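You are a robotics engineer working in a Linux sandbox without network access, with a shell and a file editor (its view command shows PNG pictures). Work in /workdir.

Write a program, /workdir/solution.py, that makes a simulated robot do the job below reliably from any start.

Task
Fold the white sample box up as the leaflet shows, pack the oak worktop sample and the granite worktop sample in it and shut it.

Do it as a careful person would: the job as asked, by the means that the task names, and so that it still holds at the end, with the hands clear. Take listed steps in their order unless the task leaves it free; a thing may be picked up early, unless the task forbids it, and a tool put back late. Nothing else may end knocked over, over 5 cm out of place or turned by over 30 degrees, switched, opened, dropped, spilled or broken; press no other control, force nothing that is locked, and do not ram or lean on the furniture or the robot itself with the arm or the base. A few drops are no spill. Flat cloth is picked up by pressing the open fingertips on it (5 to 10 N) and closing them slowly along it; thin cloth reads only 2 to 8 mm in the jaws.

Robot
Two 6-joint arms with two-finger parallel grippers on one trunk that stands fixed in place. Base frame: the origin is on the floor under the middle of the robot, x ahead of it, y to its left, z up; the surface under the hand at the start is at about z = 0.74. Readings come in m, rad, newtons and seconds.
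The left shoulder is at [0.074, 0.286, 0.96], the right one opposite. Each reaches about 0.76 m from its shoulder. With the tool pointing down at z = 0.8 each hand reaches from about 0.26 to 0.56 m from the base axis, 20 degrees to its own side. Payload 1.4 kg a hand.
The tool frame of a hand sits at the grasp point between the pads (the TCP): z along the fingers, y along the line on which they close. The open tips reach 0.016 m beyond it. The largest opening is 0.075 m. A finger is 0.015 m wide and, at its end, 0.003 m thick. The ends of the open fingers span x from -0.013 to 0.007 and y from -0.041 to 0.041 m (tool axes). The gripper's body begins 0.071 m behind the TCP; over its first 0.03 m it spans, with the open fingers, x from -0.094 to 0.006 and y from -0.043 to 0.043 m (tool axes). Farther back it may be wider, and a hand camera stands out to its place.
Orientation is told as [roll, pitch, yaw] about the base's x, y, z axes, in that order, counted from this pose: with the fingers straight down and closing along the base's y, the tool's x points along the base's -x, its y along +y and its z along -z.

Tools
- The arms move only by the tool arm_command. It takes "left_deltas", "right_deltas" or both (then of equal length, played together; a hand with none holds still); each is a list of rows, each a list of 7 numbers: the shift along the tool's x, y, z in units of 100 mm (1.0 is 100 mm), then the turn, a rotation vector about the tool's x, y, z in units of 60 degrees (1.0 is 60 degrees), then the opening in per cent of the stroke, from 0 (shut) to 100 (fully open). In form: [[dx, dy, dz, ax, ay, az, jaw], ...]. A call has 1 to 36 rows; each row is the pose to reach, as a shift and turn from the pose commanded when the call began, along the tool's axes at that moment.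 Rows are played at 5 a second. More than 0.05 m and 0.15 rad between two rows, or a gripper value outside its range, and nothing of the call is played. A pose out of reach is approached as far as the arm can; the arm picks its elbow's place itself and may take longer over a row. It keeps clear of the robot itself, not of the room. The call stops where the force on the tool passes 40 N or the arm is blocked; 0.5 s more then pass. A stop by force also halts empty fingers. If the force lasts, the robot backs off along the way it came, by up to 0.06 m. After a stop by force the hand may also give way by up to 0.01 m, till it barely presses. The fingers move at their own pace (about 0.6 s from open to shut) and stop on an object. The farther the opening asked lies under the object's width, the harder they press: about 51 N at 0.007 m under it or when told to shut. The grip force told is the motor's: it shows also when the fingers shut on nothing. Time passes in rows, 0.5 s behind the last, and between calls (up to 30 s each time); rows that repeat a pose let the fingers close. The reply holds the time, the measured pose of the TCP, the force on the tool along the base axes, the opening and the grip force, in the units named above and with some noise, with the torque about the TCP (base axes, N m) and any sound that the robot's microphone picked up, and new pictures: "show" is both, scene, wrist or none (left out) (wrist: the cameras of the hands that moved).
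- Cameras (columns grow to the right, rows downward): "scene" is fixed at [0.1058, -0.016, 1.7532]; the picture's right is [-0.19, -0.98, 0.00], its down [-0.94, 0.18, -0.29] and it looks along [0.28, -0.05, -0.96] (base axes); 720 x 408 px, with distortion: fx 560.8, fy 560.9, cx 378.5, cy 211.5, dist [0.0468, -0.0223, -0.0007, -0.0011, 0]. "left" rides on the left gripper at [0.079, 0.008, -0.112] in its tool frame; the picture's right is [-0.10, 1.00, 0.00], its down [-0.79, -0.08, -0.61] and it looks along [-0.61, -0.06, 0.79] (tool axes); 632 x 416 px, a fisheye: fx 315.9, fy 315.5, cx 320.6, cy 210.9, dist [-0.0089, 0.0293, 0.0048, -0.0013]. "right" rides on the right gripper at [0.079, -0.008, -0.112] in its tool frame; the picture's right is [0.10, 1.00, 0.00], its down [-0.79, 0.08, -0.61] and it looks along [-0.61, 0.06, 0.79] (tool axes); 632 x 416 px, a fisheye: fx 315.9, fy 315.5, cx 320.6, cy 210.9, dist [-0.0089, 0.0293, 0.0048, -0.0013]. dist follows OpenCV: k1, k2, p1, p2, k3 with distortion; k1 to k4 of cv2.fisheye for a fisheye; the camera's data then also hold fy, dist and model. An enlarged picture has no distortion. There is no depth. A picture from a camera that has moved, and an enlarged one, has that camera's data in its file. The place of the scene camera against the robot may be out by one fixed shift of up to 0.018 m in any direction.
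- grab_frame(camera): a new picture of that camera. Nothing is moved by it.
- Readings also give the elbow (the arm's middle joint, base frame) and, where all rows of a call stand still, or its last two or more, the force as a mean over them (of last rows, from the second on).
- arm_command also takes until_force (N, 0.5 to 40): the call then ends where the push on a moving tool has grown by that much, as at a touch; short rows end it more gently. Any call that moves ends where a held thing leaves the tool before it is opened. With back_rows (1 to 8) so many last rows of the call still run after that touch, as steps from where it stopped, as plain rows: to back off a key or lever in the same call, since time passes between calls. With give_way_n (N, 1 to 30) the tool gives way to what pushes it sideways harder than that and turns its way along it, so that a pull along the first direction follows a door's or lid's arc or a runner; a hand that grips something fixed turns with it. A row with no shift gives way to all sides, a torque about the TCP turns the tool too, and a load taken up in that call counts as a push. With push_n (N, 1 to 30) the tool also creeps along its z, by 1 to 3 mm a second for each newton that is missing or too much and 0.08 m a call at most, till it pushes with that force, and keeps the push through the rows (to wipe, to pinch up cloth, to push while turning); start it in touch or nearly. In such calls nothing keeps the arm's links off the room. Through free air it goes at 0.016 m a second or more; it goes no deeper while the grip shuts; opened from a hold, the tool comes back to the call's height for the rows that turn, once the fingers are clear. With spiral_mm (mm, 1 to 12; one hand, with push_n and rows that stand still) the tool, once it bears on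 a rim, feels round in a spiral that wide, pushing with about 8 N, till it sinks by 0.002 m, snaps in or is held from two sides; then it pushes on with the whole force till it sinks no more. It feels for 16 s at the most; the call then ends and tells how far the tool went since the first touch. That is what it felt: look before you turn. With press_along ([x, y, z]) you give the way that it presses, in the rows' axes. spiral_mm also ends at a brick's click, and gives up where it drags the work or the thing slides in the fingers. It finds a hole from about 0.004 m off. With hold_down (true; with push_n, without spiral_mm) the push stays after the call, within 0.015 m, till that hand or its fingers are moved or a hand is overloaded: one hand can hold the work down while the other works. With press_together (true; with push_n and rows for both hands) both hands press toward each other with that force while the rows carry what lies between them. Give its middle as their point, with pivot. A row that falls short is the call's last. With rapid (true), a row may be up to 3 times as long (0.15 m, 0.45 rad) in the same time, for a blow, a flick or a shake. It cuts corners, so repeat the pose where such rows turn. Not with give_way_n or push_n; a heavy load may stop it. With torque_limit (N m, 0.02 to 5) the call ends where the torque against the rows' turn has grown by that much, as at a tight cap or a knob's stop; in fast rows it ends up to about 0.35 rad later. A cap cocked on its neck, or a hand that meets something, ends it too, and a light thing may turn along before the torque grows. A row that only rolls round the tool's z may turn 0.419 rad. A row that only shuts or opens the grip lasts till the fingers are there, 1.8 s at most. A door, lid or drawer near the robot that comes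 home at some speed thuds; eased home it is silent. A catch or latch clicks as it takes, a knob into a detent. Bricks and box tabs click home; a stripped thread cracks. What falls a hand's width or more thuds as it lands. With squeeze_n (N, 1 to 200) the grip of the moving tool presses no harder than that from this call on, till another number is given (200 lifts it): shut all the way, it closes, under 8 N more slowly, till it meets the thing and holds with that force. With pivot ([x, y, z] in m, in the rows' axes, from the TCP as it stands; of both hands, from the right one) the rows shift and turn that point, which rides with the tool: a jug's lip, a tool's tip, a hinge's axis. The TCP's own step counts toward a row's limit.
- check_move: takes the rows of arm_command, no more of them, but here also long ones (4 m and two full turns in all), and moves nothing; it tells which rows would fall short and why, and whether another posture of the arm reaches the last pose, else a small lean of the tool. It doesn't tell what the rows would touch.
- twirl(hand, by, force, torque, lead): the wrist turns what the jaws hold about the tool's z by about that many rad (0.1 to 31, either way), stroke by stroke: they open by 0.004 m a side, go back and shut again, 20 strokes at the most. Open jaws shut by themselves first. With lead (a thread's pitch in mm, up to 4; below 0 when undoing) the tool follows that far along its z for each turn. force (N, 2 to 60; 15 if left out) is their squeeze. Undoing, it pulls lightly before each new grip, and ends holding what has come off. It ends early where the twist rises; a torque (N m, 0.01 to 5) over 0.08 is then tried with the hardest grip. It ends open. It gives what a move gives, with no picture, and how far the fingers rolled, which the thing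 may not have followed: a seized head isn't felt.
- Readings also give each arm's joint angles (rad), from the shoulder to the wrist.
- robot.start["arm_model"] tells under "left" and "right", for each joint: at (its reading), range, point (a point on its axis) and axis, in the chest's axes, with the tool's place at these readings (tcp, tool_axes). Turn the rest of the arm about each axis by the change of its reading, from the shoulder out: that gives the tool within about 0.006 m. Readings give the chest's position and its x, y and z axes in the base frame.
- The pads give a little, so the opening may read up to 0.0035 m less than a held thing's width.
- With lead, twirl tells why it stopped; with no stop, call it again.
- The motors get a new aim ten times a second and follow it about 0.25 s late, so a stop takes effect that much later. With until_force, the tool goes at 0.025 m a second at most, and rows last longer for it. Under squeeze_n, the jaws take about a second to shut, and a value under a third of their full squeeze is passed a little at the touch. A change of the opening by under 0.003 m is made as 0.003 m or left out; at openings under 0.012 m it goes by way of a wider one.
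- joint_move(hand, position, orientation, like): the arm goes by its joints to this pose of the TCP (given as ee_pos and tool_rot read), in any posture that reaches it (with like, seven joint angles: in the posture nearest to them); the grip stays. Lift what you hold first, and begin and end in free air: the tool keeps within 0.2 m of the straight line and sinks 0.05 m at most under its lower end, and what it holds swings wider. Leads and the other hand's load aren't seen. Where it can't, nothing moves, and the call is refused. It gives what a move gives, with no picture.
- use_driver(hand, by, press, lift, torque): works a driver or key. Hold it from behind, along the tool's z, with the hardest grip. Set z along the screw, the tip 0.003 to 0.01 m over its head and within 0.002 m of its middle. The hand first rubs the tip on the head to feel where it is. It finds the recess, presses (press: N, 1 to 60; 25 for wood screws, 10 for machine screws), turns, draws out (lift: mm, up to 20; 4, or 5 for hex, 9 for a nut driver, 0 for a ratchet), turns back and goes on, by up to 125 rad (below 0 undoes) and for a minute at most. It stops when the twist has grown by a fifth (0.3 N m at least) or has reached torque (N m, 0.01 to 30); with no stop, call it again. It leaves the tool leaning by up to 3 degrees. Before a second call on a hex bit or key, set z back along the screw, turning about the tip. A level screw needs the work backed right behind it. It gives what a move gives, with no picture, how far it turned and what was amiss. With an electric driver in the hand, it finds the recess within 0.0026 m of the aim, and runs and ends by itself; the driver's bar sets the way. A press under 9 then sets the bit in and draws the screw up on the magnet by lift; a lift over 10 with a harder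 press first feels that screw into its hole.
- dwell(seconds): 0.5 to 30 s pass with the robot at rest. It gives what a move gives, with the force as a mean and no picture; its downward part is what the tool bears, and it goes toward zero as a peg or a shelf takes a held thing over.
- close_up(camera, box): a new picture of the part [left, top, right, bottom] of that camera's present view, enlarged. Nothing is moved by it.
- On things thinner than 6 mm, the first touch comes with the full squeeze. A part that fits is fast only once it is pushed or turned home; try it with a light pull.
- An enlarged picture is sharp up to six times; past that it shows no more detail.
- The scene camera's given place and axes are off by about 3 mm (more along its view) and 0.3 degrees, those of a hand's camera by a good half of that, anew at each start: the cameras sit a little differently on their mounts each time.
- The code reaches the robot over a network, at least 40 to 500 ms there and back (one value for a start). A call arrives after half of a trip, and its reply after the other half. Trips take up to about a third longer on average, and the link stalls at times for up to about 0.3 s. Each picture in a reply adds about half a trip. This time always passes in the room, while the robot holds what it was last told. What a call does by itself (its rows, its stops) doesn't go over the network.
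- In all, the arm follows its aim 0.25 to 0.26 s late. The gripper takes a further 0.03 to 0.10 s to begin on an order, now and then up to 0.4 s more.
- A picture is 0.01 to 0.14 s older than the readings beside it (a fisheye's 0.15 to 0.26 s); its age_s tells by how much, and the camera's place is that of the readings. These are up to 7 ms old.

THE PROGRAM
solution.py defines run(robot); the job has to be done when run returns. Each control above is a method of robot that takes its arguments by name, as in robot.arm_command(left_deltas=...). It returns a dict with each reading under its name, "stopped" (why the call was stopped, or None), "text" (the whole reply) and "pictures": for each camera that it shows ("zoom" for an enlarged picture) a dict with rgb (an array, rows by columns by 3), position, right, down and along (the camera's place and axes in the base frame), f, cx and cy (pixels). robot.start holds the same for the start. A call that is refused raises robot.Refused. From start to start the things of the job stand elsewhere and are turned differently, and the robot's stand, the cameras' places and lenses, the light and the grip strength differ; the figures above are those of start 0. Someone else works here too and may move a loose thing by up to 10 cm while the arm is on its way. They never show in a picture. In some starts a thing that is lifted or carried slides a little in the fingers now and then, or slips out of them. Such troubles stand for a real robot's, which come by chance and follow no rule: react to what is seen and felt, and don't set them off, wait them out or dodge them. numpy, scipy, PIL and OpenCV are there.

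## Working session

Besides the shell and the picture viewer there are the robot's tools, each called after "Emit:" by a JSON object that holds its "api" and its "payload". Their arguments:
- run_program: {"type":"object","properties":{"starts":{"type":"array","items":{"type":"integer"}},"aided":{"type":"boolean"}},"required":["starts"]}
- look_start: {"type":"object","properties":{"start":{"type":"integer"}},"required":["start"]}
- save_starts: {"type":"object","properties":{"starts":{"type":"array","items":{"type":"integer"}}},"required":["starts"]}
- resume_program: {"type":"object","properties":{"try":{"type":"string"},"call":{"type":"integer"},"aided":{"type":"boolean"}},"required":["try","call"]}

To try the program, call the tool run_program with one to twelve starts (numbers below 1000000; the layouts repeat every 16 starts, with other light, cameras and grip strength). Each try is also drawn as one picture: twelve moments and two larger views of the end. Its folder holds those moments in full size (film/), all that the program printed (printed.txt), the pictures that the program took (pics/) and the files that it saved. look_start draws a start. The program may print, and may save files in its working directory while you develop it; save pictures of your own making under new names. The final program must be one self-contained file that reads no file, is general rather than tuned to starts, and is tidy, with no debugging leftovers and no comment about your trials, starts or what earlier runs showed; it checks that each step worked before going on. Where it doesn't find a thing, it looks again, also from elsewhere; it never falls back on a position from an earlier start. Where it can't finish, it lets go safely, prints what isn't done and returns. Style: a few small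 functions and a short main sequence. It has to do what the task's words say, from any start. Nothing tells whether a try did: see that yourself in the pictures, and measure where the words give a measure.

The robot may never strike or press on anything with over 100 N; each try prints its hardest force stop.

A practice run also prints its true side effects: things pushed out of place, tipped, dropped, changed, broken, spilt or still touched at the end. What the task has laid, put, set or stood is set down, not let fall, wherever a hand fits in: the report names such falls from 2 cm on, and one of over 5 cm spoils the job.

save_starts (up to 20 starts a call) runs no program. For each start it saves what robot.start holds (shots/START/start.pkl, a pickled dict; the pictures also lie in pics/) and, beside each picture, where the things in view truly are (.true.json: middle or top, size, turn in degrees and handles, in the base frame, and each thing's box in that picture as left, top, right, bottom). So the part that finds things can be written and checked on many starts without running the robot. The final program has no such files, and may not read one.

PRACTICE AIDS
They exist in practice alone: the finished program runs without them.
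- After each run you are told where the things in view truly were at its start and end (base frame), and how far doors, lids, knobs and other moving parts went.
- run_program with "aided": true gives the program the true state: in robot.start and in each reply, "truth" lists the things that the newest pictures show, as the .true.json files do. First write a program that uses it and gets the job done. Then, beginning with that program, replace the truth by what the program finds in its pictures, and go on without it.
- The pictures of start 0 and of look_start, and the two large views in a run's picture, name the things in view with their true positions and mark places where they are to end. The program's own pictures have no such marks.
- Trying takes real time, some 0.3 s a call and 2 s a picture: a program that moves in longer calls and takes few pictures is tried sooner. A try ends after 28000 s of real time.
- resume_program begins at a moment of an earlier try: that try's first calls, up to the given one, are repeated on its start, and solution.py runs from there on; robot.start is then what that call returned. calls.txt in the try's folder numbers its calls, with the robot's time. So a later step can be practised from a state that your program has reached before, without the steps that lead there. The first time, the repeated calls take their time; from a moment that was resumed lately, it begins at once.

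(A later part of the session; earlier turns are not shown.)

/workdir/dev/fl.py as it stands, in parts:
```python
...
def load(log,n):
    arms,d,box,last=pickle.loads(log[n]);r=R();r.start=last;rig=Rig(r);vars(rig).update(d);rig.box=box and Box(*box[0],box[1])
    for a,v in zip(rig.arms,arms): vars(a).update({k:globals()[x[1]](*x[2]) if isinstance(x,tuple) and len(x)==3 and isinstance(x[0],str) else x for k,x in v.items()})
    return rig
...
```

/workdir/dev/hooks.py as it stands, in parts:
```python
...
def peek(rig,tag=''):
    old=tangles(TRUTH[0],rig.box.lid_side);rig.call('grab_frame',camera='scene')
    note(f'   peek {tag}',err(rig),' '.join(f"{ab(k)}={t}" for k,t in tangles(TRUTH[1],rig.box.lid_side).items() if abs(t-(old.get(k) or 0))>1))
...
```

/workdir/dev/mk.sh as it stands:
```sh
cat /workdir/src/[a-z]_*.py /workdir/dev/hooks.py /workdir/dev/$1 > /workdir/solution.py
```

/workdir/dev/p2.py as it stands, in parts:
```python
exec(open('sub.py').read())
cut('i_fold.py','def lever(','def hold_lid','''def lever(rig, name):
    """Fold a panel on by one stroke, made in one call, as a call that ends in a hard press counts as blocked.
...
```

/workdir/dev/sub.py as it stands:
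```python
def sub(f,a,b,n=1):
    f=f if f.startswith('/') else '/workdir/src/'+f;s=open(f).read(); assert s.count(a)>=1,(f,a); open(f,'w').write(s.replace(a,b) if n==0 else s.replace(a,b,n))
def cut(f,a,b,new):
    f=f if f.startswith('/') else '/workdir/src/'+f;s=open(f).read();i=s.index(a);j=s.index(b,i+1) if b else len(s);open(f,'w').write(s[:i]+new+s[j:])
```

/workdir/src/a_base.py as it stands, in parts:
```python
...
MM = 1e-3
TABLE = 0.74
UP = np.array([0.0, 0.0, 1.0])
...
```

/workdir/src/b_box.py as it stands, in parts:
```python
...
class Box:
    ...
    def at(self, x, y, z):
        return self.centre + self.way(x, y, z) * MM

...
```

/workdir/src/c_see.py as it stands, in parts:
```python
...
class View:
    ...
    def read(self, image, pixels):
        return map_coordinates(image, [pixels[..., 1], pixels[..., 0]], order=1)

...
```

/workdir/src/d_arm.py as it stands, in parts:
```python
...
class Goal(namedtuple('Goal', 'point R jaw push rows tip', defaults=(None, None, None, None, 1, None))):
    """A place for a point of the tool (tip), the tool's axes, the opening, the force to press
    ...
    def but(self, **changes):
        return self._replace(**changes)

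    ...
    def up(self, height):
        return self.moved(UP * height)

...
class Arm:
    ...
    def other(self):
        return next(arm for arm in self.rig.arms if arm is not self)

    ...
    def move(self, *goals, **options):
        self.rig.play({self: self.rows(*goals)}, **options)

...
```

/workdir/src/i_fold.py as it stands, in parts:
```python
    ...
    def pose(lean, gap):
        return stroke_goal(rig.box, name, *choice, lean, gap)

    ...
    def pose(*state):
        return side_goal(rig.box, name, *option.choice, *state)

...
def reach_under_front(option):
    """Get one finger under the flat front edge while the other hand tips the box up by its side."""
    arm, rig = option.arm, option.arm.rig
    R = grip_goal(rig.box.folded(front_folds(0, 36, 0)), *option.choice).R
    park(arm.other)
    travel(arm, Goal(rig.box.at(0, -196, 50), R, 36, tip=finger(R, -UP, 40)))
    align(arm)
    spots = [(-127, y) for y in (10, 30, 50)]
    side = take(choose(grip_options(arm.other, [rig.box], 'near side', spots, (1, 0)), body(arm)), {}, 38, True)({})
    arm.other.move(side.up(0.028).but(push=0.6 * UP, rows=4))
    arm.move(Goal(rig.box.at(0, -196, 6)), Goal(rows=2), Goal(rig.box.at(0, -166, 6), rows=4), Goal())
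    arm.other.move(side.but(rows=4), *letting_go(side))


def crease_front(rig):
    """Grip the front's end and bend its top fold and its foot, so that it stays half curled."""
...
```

```bash
cd /workdir/dev; cat > /tmp/e3.py <<'EOF'
exec(open('sub.py').read())
sub('i_fold.py',"""    arm.other.move(side.up(0.028).but(push=0.6 * UP, rows=4))
    arm.move(Goal(rig.box.at(0, -196, 6)), Goal(rows=2), Goal(rig.box.at(0, -166, 6), rows=4), Goal())
""","""    arm.other.move(side.up(0.032).but(push=0.6 * UP, rows=4))
    arm.move(Goal(rig.box.at(0, -196, 14)), Goal(), Goal(rig.box.at(0, -196, 6), push=-2 * UP, rows=4), Goal(push=-2 * UP))
    clear = (arm.pose(arm.aim.tip)[0][2] - TABLE) / MM + 3
    arm.move(Goal(rig.box.at(0, -196, clear), rows=2), Goal(), Goal(rig.box.at(0, -166, clear + 2), rows=4), Goal())
""")
sub('i_fold.py','''    """Get one finger under the flat front edge while the other hand tips the box up by its side."""''',
'''    """Get one finger under the flat front edge while the other hand tips the box up by its side.

    The finger first feels for the table and then stays just clear of it, where it would jam.
    """''')
EOF
python3 /tmp/e3.py
cat > h3.py <<'EOF'
CANDS=[('160_start41',265),('160_start46',219),('160_start55',271),('160_start44',236)];WATCH=('reach_under_front',);ASSIST=False
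_run=run
def run(robot):
    global FROM
    def gap(c):
        l=pickle.loads(pickle.load(open(f'/workdir/runs/{c[0]}/log.pkl','rb'))[c[1]])[3]
        return np.abs(np.array(l['right_ee_pos'])-robot.start['right_ee_pos']).sum()+np.abs(np.array(l['left_ee_pos'])-robot.start['left_ee_pos']).sum()
    FROM=min(CANDS,key=gap);_run(robot)
def main(rig):
    crease_front(rig);peek(rig)
EOF
sh mk.sh h3.py; grep "see ffe" ../runs/160_start46/dbg.txt
```

```text
[219] see ffe=85/86 moved [-1.8 -1.8 -0.2] err [-1.3 -0.3] 0.1 0.93 0.92
```

Emit:
{"api": "resume_program", "payload": {"try": "160_start41", "call": 265, "aided": true}}

```text
start 41: the program ran to its end; ended at 882 s after 4 calls; force stops 0; side effects: none; picture: runs/161_start41/film.png
truly, at the start (base frame, m): white sample box middle [0.452, -0.148, 0.741], turned -2.0 degrees; oak worktop sample middle [0.483, 0.27, 0.75], turned 48.0 degrees; white sample box inside top [0.452, -0.147, 0.743], turned -2.0 degrees; granite worktop sample middle [0.45, -0.548, 0.75], turned -160.0 degrees; white sample box left front ear middle [0.338, -0.248, 0.741], turned to -0.0 degrees (shut 90.0, open 0.0); white sample box left side middle [0.341, -0.145, 0.741], turned to 0.0 degrees (shut 90.0, open 0.0); white sample box wall top middle [0.448, -0.277, 0.741], turned to -0.0 degrees (shut 90.0, open 0.0); white sample box inner wall middle [0.448, -0.305, 0.741], turned to 0.0 degrees (shut 90.0, open 0.0); white sample box front wall middle [0.449, -0.25, 0.741], turned to -0.0 degrees (shut 90.0, open 0.0); white sample box left back ear middle [0.344, -0.045, 0.741], turned to 0.0 degrees (shut 90.0, open 0.0); white sample box right front ear middle [0.56, -0.254, 0.741], turned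 to -0.0 degrees (shut 90.0, open 0.0); white sample box back wall middle [0.455, -0.047, 0.741], turned to -0.0 degrees (shut 90.0, open 0.0); white sample box right side middle [0.563, -0.151, 0.741], turned to 0.0 degrees (shut 90.0, open 0.0); white sample box lid flap middle [0.46, 0.14, 0.741], turned to 0.0 degrees (shut 90.0, open 0.0); white sample box left lid wing middle [0.357, 0.055, 0.741], turned to 0.0 degrees (shut 90.0, open 0.0); short pine block middle [0.6, 0.68, 0.91], turned -5.0 degrees
truly, at the end (base frame, m): white sample box middle [0.395, -0.032, 0.742], turned 4.0 degrees; oak worktop sample middle [0.395, 0.38, 0.75], turned 44.0 degrees; white sample box inside top [0.395, -0.031, 0.743], turned 4.0 degrees; granite worktop sample middle [0.45, -0.548, 0.75], turned -160.0 degrees; white sample box left side middle [0.309, -0.038, 0.766], turned to 89.5 degrees (shut 90.0, open 0.0); white sample box inner wall middle [0.406, -0.188, 0.742], turned to -0.0 degrees (shut 90.0, open 0.0); white sample box wall top middle [0.404, -0.161, 0.742], turned to -0.0 degrees (shut 90.0, open 0.0); white sample box left back ear middle [0.292, 0.059, 0.766], turned to -21.9 degrees (shut 90.0, open 0.0); white sample box left front ear middle [0.343, -0.11, 0.766], turned to 88.0 degrees (shut 90.0, open 0.0); white sample box front wall middle [0.402, -0.133, 0.742], turned to 0.6 degrees (shut 90.0, open 0.0); white sample box right front ear middle [0.459, -0.104, 0.767], turned to 85.0 degrees (shut 90.0, open 0.0); white sample box back wall middle [0.388, 0.069, 0.742], turned to -0.1 degrees (shut 90.0, open 0.0); white sample box right side middle [0.482, -0.026, 0.766], turned to 88.3 degrees (shut 90.0, open 0.0); white sample box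 left lid wing middle [0.281, 0.161, 0.742], turned to 0.1 degrees (shut 90.0, open 0.0); white sample box right back ear middle [0.48, 0.074, 0.766], turned to -10.7 degrees (shut 90.0, open 0.0); white sample box lid middle [0.382, 0.165, 0.741], turned to 0.1 degrees (shut 90.0, open 0.0)
truly, parts that move: white sample box left front ear turns from 90 (shut) to 0 (open) degrees: -0 at the start, -21.8 to 160.2 on the way, 88 at the end; white sample box left side turns from 90 (shut) to 0 (open) degrees: 0 at the start, 0 to 142.3 on the way, 89.5 at the end; white sample box wall top turns from 90 (shut) to 0 (open) degrees: -0 at the start, -0 to -0 on the way, -0 at the end; white sample box inner wall turns from 90 (shut) to 0 (open) degrees: 0 at the start, 0 to 0 on the way, -0 at the end; white sample box front wall turns from 90 (shut) to 0 (open) degrees: -0 at the start, -0 to 0.7 on the way, 0.6 at the end; white sample box left back ear turns from 90 (shut) to 0 (open) degrees: 0 at the start, -22 to 0.5 on the way, -21.9 at the end; white sample box right front ear turns from 90 (shut) to 0 (open) degrees: -0 at the start, -16.3 to 153.6 on the way, 85 at the end; white sample box back wall turns from 90 (shut) to 0 (open) degrees: -0 at the start, -2.2 to 1.9 on the way, -0.1 at the end
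[269] END the box is not as it was
```

Emit:
{"api": "resume_program", "payload": {"try": "160_start46", "call": 219, "aided": true}}

```text
start 46: the program ran to its end; ended at 731 s after 22 calls; force stops 0; side effects: none; picture: runs/162_start46/film.png
truly, at the start (base frame, m): white sample box middle [0.458, 0.014, 0.741], turned 32.0 degrees; oak worktop sample middle [0.394, 0.396, 0.75], turned 167.0 degrees; white sample box inside top [0.457, 0.016, 0.743], turned 32.0 degrees; granite worktop sample middle [0.455, -0.303, 0.75], turned -41.0 degrees; white sample box left lid wing middle [0.267, 0.132, 0.741], turned to 0.0 degrees (shut 90.0, open 0.0); white sample box lid middle [0.354, 0.182, 0.741], turned to -0.0 degrees (shut 90.0, open 0.0); white sample box left back ear middle [0.31, 0.042, 0.741], turned to 0.0 degrees (shut 90.0, open 0.0); white sample box back wall middle [0.404, 0.1, 0.741], turned to -0.0 degrees (shut 90.0, open 0.0); white sample box lid flap middle [0.306, 0.26, 0.741], turned to 0.0 degrees (shut 90.0, open 0.0); white sample box left side middle [0.363, -0.044, 0.741], turned to 0.0 degrees (shut 90.0, open 0.0); white sample box right lid wing middle [0.438, 0.238, 0.741], turned to 0.0 degrees (shut 90.0, open 0.0); white sample box right back ear middle [0.499, 0.158, 0.741], turned to 0.0 degrees (shut 90.0, open 0.0); white sample box left front ear middle [0.417, -0.131, 0.741], turned to -0.0 degrees (shut 90.0, open 0.0); white sample box right side middle [0.552, 0.073, 0.741], turned to -0.0 degrees (shut 90.0, open 0.0); white sample box front wall middle [0.511, -0.072, 0.741], turned to -0.0 degrees (shut 90.0, open 0.0); white sample box wall top middle [0.525, -0.096, 0.741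], turned to -0.0 degrees (shut 90.0, open 0.0)
truly, at the end (base frame, m): white sample box middle [0.402, -0.03, 0.742], turned 3.0 degrees; oak worktop sample middle [0.394, 0.396, 0.75], turned 167.0 degrees; white sample box inside top [0.402, -0.029, 0.743], turned 3.0 degrees; granite worktop sample middle [0.496, -0.435, 0.75], turned -92.0 degrees; white sample box inner wall middle [0.407, -0.142, 0.807], turned to 1.1 degrees (shut 90.0, open 0.0); white sample box lid middle [0.393, 0.167, 0.741], turned to 0.0 degrees (shut 90.0, open 0.0); white sample box wall top middle [0.407, -0.142, 0.779], turned to 42.8 degrees (shut 90.0, open 0.0); white sample box left front ear middle [0.348, -0.108, 0.767], turned to 86.9 degrees (shut 90.0, open 0.0); white sample box front wall middle [0.407, -0.124, 0.759], turned to 44.6 degrees (shut 90.0, open 0.0); white sample box lid flap middle [0.389, 0.258, 0.742], turned to 0.1 degrees (shut 90.0, open 0.0); white sample box right front ear middle [0.465, -0.103, 0.768], turned to 85.6 degrees (shut 90.0, open 0.0); white sample box left lid wing middle [0.293, 0.165, 0.742], turned to 0.0 degrees (shut 90.0, open 0.0); white sample box right lid wing middle [0.494, 0.175, 0.742], turned to 0.2 degrees (shut 90.0, open 0.0); white sample box back wall middle [0.398, 0.071, 0.742], turned to -0.0 degrees (shut 90.0, open 0.0); white sample box left side middle [0.315, -0.034, 0.766], turned to 88.4 degrees (shut 90.0, open 0.0); white sample box left back ear middle [0.3, 0.064, 0.766], turned to -22.5 degrees (shut 90.0, open 0.0)
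truly, parts that move: white sample box left lid wing turns from 90 (shut) to 0 (open) degrees: 0 at the start, 0 to 0 on the way, 0 at the end; white sample box lid turns from 90 (shut) to 0 (open) degrees: -0 at the start, -0.1 to 1 on the way, 0 at the end; white sample box left back ear turns from 90 (shut) to 0 (open) degrees: 0 at the start, -22.7 to 0.2 on the way, -22.5 at the end; white sample box back wall turns from 90 (shut) to 0 (open) degrees: -0 at the start, -0.3 to 2.4 on the way, -0 at the end; white sample box lid flap turns from 90 (shut) to 0 (open) degrees: 0 at the start, 0 to 0.1 on the way, 0.1 at the end; white sample box left side turns from 90 (shut) to 0 (open) degrees: 0 at the start, 0 to 142.8 on the way, 88.4 at the end; white sample box right lid wing turns from 90 (shut) to 0 (open) degrees: 0 at the start, 0 to 0.2 on the way, 0.2 at the end; white sample box right back ear turns from 90 (shut) to 0 (open) degrees: 0 at the start, -13.7 to 0.1 on the way, -13.6 at the end
```

```bash
cd /workdir/runs; cat 161_start41/dbg.txt | cut -c1-200; cat 162_start46/dbg.txt | cut -c1-200; cat ../src/g_watch.py
```

```text
[265]  plan crease_front right ('inner', (0, -175), (0, 1), -25, -1) 1.53
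[267]  align reach_under_front r [-3.  -2.3  0.1] [-0.5 -0.9  3.4 -0.2  0.2  0.3] err [13.4 -5.6] -0.5
[267]  plan reach_under_front left ('near side', (-127, 10), (1, 0), 0, -1) 1.93
[269]  align take l [0. 0. 0.] [0. 0. 0. 0. 0. 0.] err [13.4 -5.6] -0.5
[269] !! END the box is not as it was
[269] ['crease_front', 'reach_under_front', 'take', 'align', 'align']
[269] real 7
[219]  plan crease_front right ('inner', (0, -175), (0, 1), -25, -1) 1.53
[221]  align reach_under_front r [4.6 1.3 0.6] [-0.3  0.4 -0.9  0.2  0.  -0.1] err [3.3 1. ] 0.7
[221]  plan reach_under_front left ('near side', (-127, 10), (1, 0), 0, -1) 1.93
[223]  align take l [0. 0. 0.] [ 4.7 -0.9 -0.4  0.1  0.   0.4] err [3.3 1. ] 0.7
[224]    take l [-86.6  12.2  40.4] aim [-87.2  10.   42. ] F [0.7 0.1 1.9] o 2.0
[225]    peek  err [2.3 1. ] 0.7 
[226]    reach_under_front l [-88.2  10.4  72.5] aim [-87.2  10.   74. ] F [-0.2  0.2 -2.4] o 2.0
[227]    peek  err [3.3 3. ] 0.7 ns=81.0
[228]    reach_under_front r [   0.8 -196.9    6.3] aim [  -0. -196.    6.] F [-2.3 -1.6  5.8] o 35.4
[229]    peek  err [3.3 3. ] 0.7 
[230]    reach_under_front r [  -3.  -165.6    9.6] aim [  -0.  -166.    11.3] F [ 2.3 -1.1 -2.3] o 35.5
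[231]    peek  err [3.3 3. ] 0.7 
[232]    reach_under_front l [-86.7  10.1  90.5] aim [-88.2  10.   90. ] F [-0.3  0.4 -1.2] o 32.1
[233]    peek  err [1.3 3. ] 0.7 inner=2.1 top=2.5 ns=88.7 front=3.0 back=1.2
[233]  plan hold left ((0, 215, 3), 15, 0, 270) 1.96
[235]  align hold l [0. 0. 0.] [0.5 1.4 0.2 0.9 0.1 0.2] err [1.3 2. ] 0.7
[241]    peek  err [0.3 2. ] -0.3 top=42.8 front=44.6 back=-0.0
[241] real 36
# ---------------------------------------------------------- watching the box

def fit(box, views, ranges, freedom=1.0):
    """Fit the box, lying about as given, to the pictures, and search the named folds through their ranges."""
    fullest = max(views, key=lambda view: len(support(box, view)))
    for view in views:
        view.correct(np.zeros(6))
    box = box.shifted(slide(box, fullest))
    if ranges:
        box = unfold(refine(box, views, freedom=freedom, reaches=(5, 3))[0], views, ranges)
    held = LOCKED if box.angles['inner'] > 80 else ()
    loose = [(name, 6 if name in ranges else 3) for name in NAMES[1:]
             if name in ranges or name not in held and max(box.angles[name], box.angles[PANELS[name].parent]) > 3]
    return refine(box, views, loose, freedom)[0]


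def align(arm, steady=False):
    """Take up from a look how the hand truly stands to the box.

    Steady keeps the box's reckoned place, by which the other hand is working. A poor
    match is a setback; less is asked of the next one, as the box is inspected in between.
    """
    rig, view = arm.rig, arm.look()
    if len(support(rig.box, view)) <= 40:
        return
    seen = fit(rig.box, [view], {}, 0.2)
    arm.in_doubt = agreement(seen, view) < (0.35 if arm.in_doubt else 0.55)
    if arm.in_doubt or steady and np.linalg.norm(seen.centre - rig.box.centre) > 0.012:
        raise Setback('the box is not as it was')
    rig.box = rig.box if steady else seen
    back = about(UP, rig.box.place[2] - seen.place[2])
    p = back @ (view.pivot + view.error[:3] - seen.centre) + rig.box.centre
    arm.fix = np.r_[p - view.pivot, rotation_vector(back @ rotation(view.error[3:]))]


def best_fit(guesses, views, ranges):
    """The guess that fits the pictures best, fitted, or None if the first picture bears out none."""
    fits = []
    for guess in guesses:
        if len(support(guess, views[0])) > 40:
            box = fit(guess, views, ranges)
            if agreement(box, views[0]) > 0.65:
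                fits.append((evidence(box, views), box))
    return max(fits, key=lambda pair: pair[0])[1] if fits else None


def search(rig, ranges, shapes):
    """Look for the box all over the table."""
    for (x, y), arm in itertools.product(LOOKOUTS[:3], rig.arms):
        park(arm.other)
        view = face(arm, np.array([x, y, TABLE]), 0.45)
        yaws = rig.box.place[2] + np.arange(-45, 46, 3)
        box = best_fit([guess for shape in shapes for guess in locate(shape, view, yaws)[:2]], [view], ranges)
        if box and box.place[0] < rig.leaflet[0]:
            return box
    raise Unfinished('the box was lost from sight')


def inspect(rig, ranges, *expected):
    """Measure the box's place and the named folds with both cameras, beginning from the folds known and expected.

    Returns the nearer picture.
    """
    shapes = [rig.box.folded(angles) for angles in ({}, *expected)]
    chosen = np.isin(SURFACE_PANEL, [NAMES.index(name) for name in ranges or ['floor']])
    spot = (2 * shapes[-1].surface()[chosen].mean(0) + rig.box.centre) / 3
    arm = min(rig.arms, key=lambda arm: parked(arm) - 0.1 * arm.side * np.sign(spot[1]))
    park(arm.other)
    views = [face(arm, spot, 0.32, np.roll(HEADINGS, -2 * rig.sidelong)), arm.other.look()]
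    rig.box = best_fit(shapes, views, ranges) or search(rig, ranges, shapes)
    return views[0]
```

Emit:
{"api": "resume_program", "payload": {"try": "160_start55", "call": 271, "aided": true}}

```text
start 55: the program ran to its end; ended at 1031 s after 22 calls; force stops 0; side effects: none; picture: runs/163_start55/film.png
truly, at the start (base frame, m): white sample box middle [0.421, -0.129, 0.741], turned 17.0 degrees; oak worktop sample middle [0.48, 0.339, 0.75], turned 66.0 degrees; white sample box inside top [0.42, -0.128, 0.743], turned 17.0 degrees; granite worktop sample middle [0.406, -0.371, 0.75], turned 137.0 degrees; white sample box left front ear middle [0.345, -0.26, 0.741], turned to -0.0 degrees (shut 90.0, open 0.0); white sample box left side middle [0.314, -0.162, 0.741], turned to 0.0 degrees (shut 90.0, open 0.0); white sample box front wall middle [0.45, -0.226, 0.741], turned to -0.0 degrees (shut 90.0, open 0.0); white sample box wall top middle [0.459, -0.253, 0.741], turned to -0.0 degrees (shut 90.0, open 0.0); white sample box inner wall middle [0.467, -0.279, 0.741], turned to 0.0 degrees (shut 90.0, open 0.0); white sample box left back ear middle [0.285, -0.065, 0.741], turned to 0.0 degrees (shut 90.0, open 0.0); white sample box back wall middle [0.391, -0.032, 0.741], turned to -0.0 degrees (shut 90.0, open 0.0); white sample box right front ear middle [0.557, -0.195, 0.741], turned to -0.0 degrees (shut 90.0, open 0.0); white sample box right side middle [0.527, -0.097, 0.741], turned to 0.0 degrees (shut 90.0, open 0.0); white sample box left lid wing middle [0.266, 0.033, 0.741], turned to 0.0 degrees (shut 90.0, open 0.0); white sample box right back ear middle [0.497, 0.0, 0.741], turned to 0.0 degrees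 (shut 90.0, open 0.0); white sample box lid middle [0.363, 0.059, 0.741], turned to 0.0 degrees (shut 90.0, open 0.0)
truly, at the end (base frame, m): white sample box middle [0.407, -0.033, 0.742], turned 2.0 degrees; oak worktop sample middle [0.428, 0.384, 0.75], turned 90.0 degrees; white sample box inside top [0.407, -0.031, 0.743], turned 2.0 degrees; granite worktop sample middle [0.433, -0.413, 0.75], turned 179.0 degrees; white sample box inner wall middle [0.412, -0.143, 0.807], turned to 1.1 degrees (shut 90.0, open 0.0); white sample box lid middle [0.399, 0.164, 0.741], turned to 0.0 degrees (shut 90.0, open 0.0); white sample box wall top middle [0.412, -0.144, 0.779], turned to 46.6 degrees (shut 90.0, open 0.0); white sample box front wall middle [0.411, -0.127, 0.759], turned to 44.4 degrees (shut 90.0, open 0.0); white sample box left front ear middle [0.353, -0.109, 0.767], turned to 89.3 degrees (shut 90.0, open 0.0); white sample box lid flap middle [0.395, 0.256, 0.742], turned to 0.2 degrees (shut 90.0, open 0.0); white sample box right front ear middle [0.469, -0.105, 0.767], turned to 87.4 degrees (shut 90.0, open 0.0); white sample box left lid wing middle [0.298, 0.163, 0.742], turned to 0.2 degrees (shut 90.0, open 0.0); white sample box right lid wing middle [0.5, 0.172, 0.742], turned to 0.2 degrees (shut 90.0, open 0.0); white sample box back wall middle [0.403, 0.068, 0.742], turned to -0.0 degrees (shut 90.0, open 0.0); white sample box left side middle [0.32, -0.036, 0.766], turned to 88.6 degrees (shut 90.0, open 0.0); white sample box left back ear middle [0.304, 0.061, 0.766], turned to -27.1 degrees (shut 90.0, open 0.0)
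truly, parts that move: white sample box left front ear turns from 90 (shut) to 0 (open) degrees: -0 at the start, -27 to 161 on the way, 89.3 at the end; white sample box left side turns from 90 (shut) to 0 (open) degrees: 0 at the start, 0 to 143.7 on the way, 88.6 at the end; white sample box front wall turns from 90 (shut) to 0 (open) degrees: -0 at the start, -0 to 44.4 on the way, 44.4 at the end; white sample box wall top turns from 90 (shut) to 0 (open) degrees: -0 at the start, -0 to 91.2 on the way, 46.6 at the end; white sample box inner wall turns from 90 (shut) to 0 (open) degrees: 0 at the start, 0 to 10.9 on the way, 1.1 at the end; white sample box left back ear turns from 90 (shut) to 0 (open) degrees: 0 at the start, -27.2 to 0.4 on the way, -27.1 at the end; white sample box back wall turns from 90 (shut) to 0 (open) degrees: -0 at the start, -1.1 to 2.3 on the way, -0 at the end; white sample box right front ear turns from 90 (shut) to 0 (open) degrees: -0 at the start, -13.6 to 157 on the way, 87.4 at the end
```

```bash
cd /workdir; cat runs/163_start55/dbg.txt | cut -c1-160; cat src/k_samples.py src/j_lid.py
```

```text
[271]  plan crease_front right ('inner', (0, -175), (0, 1), -25, -1) 1.53
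[273]  align reach_under_front r [2.  0.7 0.9] [-0.  -0.4  0.4  0.2 -0.1  0.2] err [-13.4  -5.2] 0.4
[273]  plan reach_under_front left ('near side', (-127, 10), (1, 0), 0, -1) 1.93
[275]  align take l [0. 0. 0.] [ 4.  -2.3  0.3  0.   0.2  0.7] err [-13.4  -5.2] 0.4
[276]    take l [-87.4  11.8  41.6] aim [-86.7  10.   42. ] F [-1.4  2.6  0.8] o 2.2
[277]    peek  err [-14.4  -4.2] 0.4 
[278]    reach_under_front l [-86.1  10.9  73.8] aim [-86.7  10.   74. ] F [ 0.6  0.6 -0.2] o 2.2
[279]    peek  err [-13.4  -4.2] 0.4 ns=81.2
[280]    reach_under_front r [  -2.7 -197.8    5.3] aim [   0. -196.    6.] F [-2.9 -2.1  5.6] o 35.7
[281]    peek  err [-13.4  -3.2] 0.4 
[282]    reach_under_front r [  -3.6 -166.1    9.8] aim [   0.  -166.    10.3] F [ 2.6 -1.5 -4.2] o 36.0
[283]    peek  err [-12.4  -4.2] 0.4 
[284]    reach_under_front l [-86.7   9.6  90.8] aim [-87.  10.  90.] F [ 1.3 -0.5 -2.6] o 32.2
[285]    peek  err [-14.4  -4.2] 0.4 inner=2.1 top=2.5 ns=88.6 front=2.9 back=1.2
[285]  plan hold left ((0, 215, 3), 15, 0, 270) 1.96
[287]  align hold l [0. 0. 0.] [-2.4 -1.5 -1.2  0.6  0.2  0.8] err [-14.4  -4.2] 0.4
[293]    peek  err [-15.4  -4.2] 0.4 top=46.6 front=44.4 back=-0.0
[293] real 48
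# --------------------------------------------------------------- the samples

SAMPLE_LOOKOUTS = ((0.45, 0.36), (0.45, 0.5), (0.45, 0.16), (0.58, 0.3), (0.33, 0.3))
GRIP_HEIGHT = 0.019
WEIGHTS = {'oak': 0.7, 'granite': 2.7}
# A place for a sample: x, y and yaw, the height of what it lies on there, and its drawback.
Spot = namedtuple('Spot', 'place height cost')


def sight_samples(rig, view, names):
    """Note the named samples that a picture shows, and the bare table; returns the names found."""
    table, (foot, right, left) = ground(view), rig.leaflet
    rig.bare |= table.seen & (table.paler < 0.13) & (table.brighter > -0.6)
    x, y = np.moveaxis(PLAN, -1, 0)
    allowed = (x > rig.table_edge) & (y > rig.table_sides[-1]) & (y < rig.table_sides[1])
    allowed &= ~((x > foot) & (y > right) & (y < left))
    found = []
    for name in names:
        score, place = spot_sample(name, view, allowed, rig.box)
        if score > 0.55:
            rig.samples[name] = place
            found.append(name)
    return found


def find_samples(rig, names):
    """Look for the samples, first where they last were, then all over the table."""
    missing = list(names)
    spots = [rig.samples.pop(name)[:2] for name in names if name in rig.samples]
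    for x, y in spots + [(x, y * side) for x, y in SAMPLE_LOOKOUTS for side in (1, -1)]:
        arm = rig.arms[int(y < 0)]
        park(arm.other)
        with contextlib.suppress(Setback):
            view = face(arm, np.array([x, y, TABLE]), 0.38, (-60, -90, -30, 0))
            missing = [name for name in missing if name not in sight_samples(rig, view, [name])]
        if not missing:
            return
    raise Unfinished(f'the {missing[0]} sample was not found')


def footprint(place):
    points = np.array(list(itertools.product(np.linspace(-0.5, 0.5, 5), (-0.5, 0, 0.5), [0]))) * SAMPLE
    return points @ about(UP, place[2]).T + [*place[:2], TABLE]


def on_box(box, place):
    """A sample's outline in the box's own millimetres."""
    return (footprint(place) - box.centre) @ box.axes / MM


def check_packing(rig, name):
    """Look where a sample lies. In the box it is noted by the box's own x, as it moves with the box from then on."""
    inspect(rig, {})
    find_samples(rig, [name])
    outline = on_box(rig.box, rig.samples[name])
    if (abs(outline[:, :2]) < (92, 82)).all():
        rig.packed[name] = outline[:, 0].mean()
        del rig.samples[name]


def work_place(rig):
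    """The box at the place where both hands can best work on it."""
    edge, foot, side = rig.table_edge, rig.leaflet[0], rig.box.lid_side
    room = 0.182 if rig.box.angles['near side'] > 70 else 0.15
    x = min(np.interp(edge, (0.3, 0.32, 0.36), (0.395, 0.41, 0.425)), foot - room)
    if rig.box.angles['far side'] < 70 < rig.box.angles['near side']:
        x = min(x, 0.37)
    if rig.near_wing_due:
        x = max(0.395, edge + 0.11)
    return Box(np.clip(x + rig.nudge, edge + 0.055, foot - 0.14), -0.035 * side, 90 - 87 * side, rig.box.angles)


def in_the_way(rig, place, margin=0):
    """Whether a sample here would be met by the hands at their work, or by the box on its way there."""
    goal = work_place(rig)
    x, y, _ = on_box(goal, place).T
    if ((abs(x) < np.where(y > -230, 165, 100) + margin) & (y > -340 - margin) & (y < 345 + margin)).any():
        return True
    way = [rig.box.shifted((goal.place - rig.box.place) * share).surface()[:, :2] for share in np.linspace(0, 1, 5)]
    return np.linalg.norm(np.vstack(way)[:, None] - footprint(place)[:, :2], axis=2).min() < (22 + margin) * MM


def side_spots(rig, name):
    """Places on the bare table, out of the way, the nearest first."""
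    table = cv2.erode(cv2.morphologyEx(np.uint8(rig.bare), cv2.MORPH_CLOSE, np.ones((21, 21))), np.ones((35, 35)))
    here, others = rig.samples[name], [place for other, place in rig.samples.items() if other != name]
    spots = []
    for x, y in itertools.product(np.arange(0.34, 0.51, 0.04), np.sign(here[1]) * np.arange(0.38, 0.53, 0.02)):
        cell = np.int32(np.round(([x, y] - PLAN[0, 0]) / CELL))
        on_table = table[tuple(cell)] and rig.table_sides[-1] + 0.07 < y < rig.table_sides[1] - 0.07
        if on_table and all(np.hypot(*(place[:2] - (x, y))) > 0.14 for place in others):
            spots += [Spot(np.array([x, y, yaw]), 0, np.hypot(*(here[:2] - (x, y))) + abs(x - 0.42) + abs(yaw - 90) / 900)
                       for yaw in (90, 45, 135, 0) if not in_the_way(rig, (x, y, yaw), 15)]
    return sorted(spots, key=lambda spot: spot.cost)[:6]


def box_spots(rig, name):
    """The free half of the box."""
    box, taken = rig.box, list(rig.packed.values())
    far = taken[0] < 0 if taken else (rig.samples[name][1] - box.place[1]) * box.lid_side < 0
    return [Spot(np.r_[box.at(36 if far else -36, 4, 0)[:2], box.place[2] + 90], CARD * MM, 0)]


def sample_goal(place, height, turn, lean):
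    R = about(UP, place[2] + turn) @ about([0, 1, 0], lean) @ DOWN
    return Goal(np.array([*place[:2], TABLE + height + GRIP_HEIGHT]), R, tip=TCP)


def carry_path(start, end, points):
    """Goals from one place to another, as low as the things between allow."""
    turn = rotation_vector(end.R @ start.R.T)
    shares = np.linspace(0, 1, int(np.linalg.norm(end.point - start.point) / 0.04) + 2)
    line = start.point + shares[:, None] * (end.point - start.point)
    near = np.linalg.norm(line[:, None, :2] - points[:, :2], axis=2) < 0.1
    heights = np.maximum(np.where(near, points[:, 2], 0).max(1, initial=0) + 0.018, TABLE + 0.016) + GRIP_HEIGHT
    return [Goal(np.r_[point[:2], height], rotation(turn * share) @ start.R, tip=TCP)
            for point, height, share in zip(line, heights, shares)]


def plan_carry(rig, name, spots):
    """Choose the arm, the spot and the grip, in which the jaws may square the sample up by a twist."""
    here = rig.samples[name]
    points = obstacles(rig, without=name)

    def options():
        for spot, lean, twist, turn, end_turn in itertools.product(
                spots, (0, -15, 15, -30, 30, -45, 45), (0, -12, 12, -24, 24), (0, 180), (0, 180)):
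            start, end = sample_goal(here, 0, turn + twist, lean), sample_goal(spot.place, spot.height, end_turn, lean)
            turning = np.linalg.norm(rotation_vector(end.R @ start.R.T))
            goals = start.back(0.05).up(0.02), start, end, end.up(0.08), *carry_path(start, end, points)
            stations = [(goal, points) for goal in goals]
            for arm in rig.arms:
                yield Option(arm, (spot, turn + twist, end_turn, lean),
                             spot.cost + abs(lean) / 60 + abs(twist) / 30 + turning / 10, stations)

    return choose(options())


def drag_sample(rig, name):
    """Press on a sample that cannot be gripped where it lies, and drag it towards the middle of its hand's reach."""
    here, points = np.r_[rig.samples[name][:2], TABLE + SAMPLE[2]], obstacles(rig, without=name)
    arm = rig.arms[int(here[1] < 0)]
    way, outward = (unit(span * [1, 1, 0]) for span in ([0.42, 0.42 * arm.side, 0] - here, here - shoulder(arm.side)))

    def options():
        for lean, spin in itertools.product((0, 20, 35, 50), (0, 90, 180, 270)):
            R = frame(outward * sin(lean) - UP * cos(lean), outward) @ about(UP, spin)
            start = Goal(here, R, 0, tip=leading(R, -UP))
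            path = start.up(0.05), start, start.moved(0.07 * way), start.moved(0.07 * way).up(0.05)
            yield Option(arm, path, lean / 100, [(goal, points) for goal in path])

    above, start, end, clear = choose(options()).choice
    park(arm.other)
    travel(arm, above)
    arm.move(*touch_down(start, 6), end.but(push=-6 * UP + 2 * way, rows=10), Goal(rows=2), clear)


def hover_over(rig, name, spots):
    """Bring the open hand over a sample, and follow it if it has been moved meanwhile."""
    for _ in range(6):
        planned = rig.samples[name]
        try:
            option = plan_carry(rig, name, spots(rig, name))
        except NoWay:
            drag_sample(rig, name)
            find_samples(rig, [name])
            continue
        above = option.stations[0][0].but(jaw=OPEN)
        park(option.arm.other)
        travel(option.arm, above)
        seen = sight_samples(rig, option.arm.look(), [name])
        if not seen:
            find_samples(rig, [name])
        change = rig.samples[name] - planned
        if np.linalg.norm(change[:2]) < 0.02 and abs(sin(change[2])) < 0.14:
            rig.samples[name][2] -= 180 * round(change[2] / 180)
            if not seen:
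                park(option.arm.other)
                travel(option.arm, above)
            return option
    raise Setback('the hand could not be brought over the sample')


def carry_sample(rig, name, spots):
    """Pick a sample up, carry it low to one of the spots and set it down."""
    option = hover_over(rig, name, spots)
    arm, (spot, turn, end_turn, lean) = option.arm, option.choice
    start, end = sample_goal(rig.samples[name], 0, turn, lean), sample_goal(spot.place, spot.height, end_turn, lean)
    weight, points = UP * WEIGHTS[name], obstacles(rig, without=name)
    arm.move(start.back(0.02).up(0.01), start.but(rows=3), Goal(), Goal(jaw=0), Goal(rows=3))
    for _ in range(5):
        if not 44 < arm.opening() < 56:
            break
        with contextlib.suppress(Setback):
            path = [goal.but(push=weight) for goal in carry_path(Goal(*arm.pose()), end, points)]
            arm.move(*path, Goal(push=weight, rows=2), end.up(0.01).but(push=weight, rows=3),
                     end.up(-3 * MM).but(push=-UP, rows=3), Goal(push=-UP), carrying=True)
            break
    rig.samples[name] = np.r_[arm.pose()[0][:2], spot.place[2]]
    if not 44 < arm.opening() < 56:
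        raise Setback('the sample is not in the fingers')
    arm.move(Goal(jaw=63), Goal(rows=2), Goal(*arm.pose()).up(0.1))


# ------------------------------------------------------------------- the lid

def hold_floor(rig, busy):
    park(rig.lid_arm)
    hold(rig.front_arm, [(0, 10, 3), (0, -10, 3)], 14, -1, (45, 38, 52), busy)


def lift_lid(rig, goal=60):
    """Lift the flat lid by a wing, far enough for the fingers to get under it afterwards."""
    arm, rest = rig.lid_arm, 0.6 * (goal - 22)
    shapes = [rig.box.folded({'back': angle}) for angle in (*np.linspace(0, goal, 5), rest)]
    option = choose(option for name, s in (('near wing', -1), ('far wing', 1)) for option in grip_options(
        arm, shapes, name, [(113 * s, 238)], (-s, 0), [skew * s for skew in (35, 50, 20, 60)],
        lambda skew, flip: abs(abs(skew) - 40) / 100))
    hold_floor(rig, sweep(option))
    pose = take(option, {}, 34)
    there = [pose({'back': angle}).but(push=rig.box.way(0, -sin(angle), cos(angle)))
             for angle in np.linspace(0, goal, 9)[1:]]
    back = [pose({'back': angle}) for angle in np.linspace(goal, rest, 5)[1:]]
    arm.move(*there, there[-1].but(push=1.3 * there[-1].push, rows=3), *back, *letting_go(back[-1], 30))
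    lift_off(rig.front_arm)


def push_goal(box, back, lid, heading, spin, gap=0):
    """The pose in which the shut fingertips push the lid from behind, or wait a gap short of it."""
    point, axes = box.folded({'back': back, 'lid': lid}).on('lid', 0, 247.7, -1.4 - gap)
    lean, way = np.interp(back + lid, (40, 90, 180), (72, 62, 30)), box.way(sin(heading), -cos(heading), 0)
    R = frame(way * sin(lean) - UP * cos(lean), box.way(-cos(heading), -sin(heading), 0)) @ about(UP, spin * box.lid_side)
    return Goal(point, R, 0, 2 * axes[:, 2] * (gap == 0), 3, leading(R, axes[:, 2]))


def plan_push(rig, path):
    clouds = [obstacles(rig, {'back': back, 'lid': lid}) for back, lid in path]
    return choose(Option(rig.lid_arm, choice, abs(choice[0] - 20) / 100,
                         [(push_goal(rig.box, *folds, *choice), points) for folds, points in zip(path, clouds)])
                  for choice in itertools.product((20, 0, 35), (0, 90, 180, 270)))


def push_lid(rig, option, path):
    """Push the lid through pairs of angles of the back and the lid."""
    arm = option.arm
    travel(arm, push_goal(rig.box, *path[0], *option.choice, 15).moved(rig.box.way(0, 0.06, 0)))
    goals = [push_goal(rig.box, *folds, *option.choice) for folds in path[1:]]
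    arm.move(push_goal(rig.box, *path[0], *option.choice, 15), *goals, goals[-1].but(rows=2))


def raise_back(rig):
    """Push the back wall upright against the ears, and ease it off again."""
    path = [(rig.box.angles['back'], rig.box.angles['lid']), (50, 0), (70, 0), (91, 8)]
    option = plan_push(rig, path)
    hold_floor(rig, sweep(option))
    push_lid(rig, option, path)
    clear = push_goal(rig.box, 36, 0, *option.choice, 10)
    option.arm.move(push_goal(rig.box, 70, 0, *option.choice).but(push=None), clear,
                    clear.moved(rig.box.way(0, 0.05, 0)))
    lift_off(rig.front_arm)


def fork_goal(arm, lid, force=0, reach=60, rise=0, opening=None):
    """The pose with one fingertip on the lid and the other behind the back wall, which it keeps upright."""
    box = arm.rig.box
    point, axes = box.folded({'back': 90, 'lid': lid}).on('lid', 0, 125.7 + reach, -1.4)
    span = point - box.at(0, 78.6, 38 + rise)
    opening = min(OPEN, opening or np.linalg.norm(span) / MM)
    across = box.way(1, 0, 0) * np.sign(box.way(1, 0, 0) @ arm.aim.R[:, 0])
    z = np.cross(across, span)
    R = frame(-np.sign(z[2]) * z, across)
    return Goal(point, R, opening, 2.5 * axes[:, 2] - box.way(0, force, 0), 4, finger(R, span, opening))


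def straddle_back(arm):
    """Open the fingers on the half-shut lid so that one of them gets behind the back wall."""
    arm.move(fork_goal(arm, 50, 0, 100, 48, 20))
    for reach in (56, 48, 40):
        arm.move(fork_goal(arm, 54, 0, reach, 34, OPEN), Goal(rows=2), fork_goal(arm, 56, 0, reach, 8, OPEN),
                 fork_goal(arm, 56, opening=OPEN), fork_goal(arm, 56))
        if arm.pose(finger(arm.aim.R, -UP, arm.opening()))[0][2] < TABLE + 0.048:
            return
    raise Setback('the finger did not get behind the back wall')


def tuck_flap(pusher, guide):
    """Bring the lid down with one hand while the other steers its flap in behind the front wall."""
    box = pusher.rig.box

    def flap(angle, gap=0):
        return box.folded({'back': 90, 'lid': 56, 'flap': angle}).on('flap', 0, 298.7, -1.4 - gap)[0]

    start = box.angles['flap']
    near = flap(start, 12)
    guide.move(Goal(box.at(0, -78, 54), rows=3, tip=TIP), Goal(box.at(0, -115, 70)),
               Goal(near - box.way(0, 0.03, 0)), Goal(near))
    stages = [(56, flap(start), 0), (56, flap((start + 90) / 2), 1.5), (56, flap(90), 3),
              (56, flap(104), 4), (64, box.at(0, -54, 80), 4), (72, box.at(0, -56, 67), 4),
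              (80, box.at(0, -58, 59), 4), (85, box.at(0, -62, 58), 3), (86, box.at(0, -76, 60), 0)]
    for part in (stages[:4], *([stage] for stage in stages[4:])):
        pusher.rig.play({
            pusher: pusher.rows(*(fork_goal(pusher, lid, force) for lid, _, force in part)),
            guide: guide.rows(*(Goal(point, push=box.way(0, force, 0), rows=4) for _, point, force in part))})
    if pusher.pose(pusher.aim.tip)[0][2] > TABLE + 0.066:
        raise Setback('the lid did not come down')


def hold_front(arm, busy):
    """Press on the narrow top of the front wall, aiming further in if the fingers slip off it."""
    for y in (-74, -70, -66):
        hold(arm, [(0, y, 52)], 10, -1, (50,), busy, spins=(90, 270))
        if arm.pose(arm.aim.tip)[0][2] > TABLE + 0.044:
            return
        lift_off(arm)
    raise Setback('the fingers slipped off the front wall')


def shut_lid(rig):
    """Push the lid over, tuck its flap in and press it home."""
    pusher, guide, angles = rig.lid_arm, rig.front_arm, rig.box.angles
    lid = min(angles['lid'], 42)
    path = [(angles['back'], angles['lid'])] + [(back, lid) for back in (50, 70, 90) if back > angles['back']]
    path += [(90, (lid + 42) / 2), (90, 42)]
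    option = plan_push(rig, path)
    park(pusher)
    hold_front(guide, sweep(option))
    push_lid(rig, option, path)
    straddle_back(pusher)
    tuck_flap(pusher, guide)
    box = rig.box
    guide.move(Goal(box.at(0, -110, 75)), Goal(box.at(0, -90, 100)), Goal(box.at(0, -50, 88)),
               Goal(box.at(0, -50, 72), rows=3), Goal(box.at(0, -52, 52), push=-4 * UP, rows=6),
               Goal(push=-12 * UP, rows=4))
    start = pusher.relax()
    pusher.move(start.moved(box.way(0, 5, 10) * MM).but(jaw=OPEN), start.up(0.06))
    start = guide.relax()
    guide.move(start.but(rows=6), start.up(0.01).but(rows=6), start.up(0.08))
```

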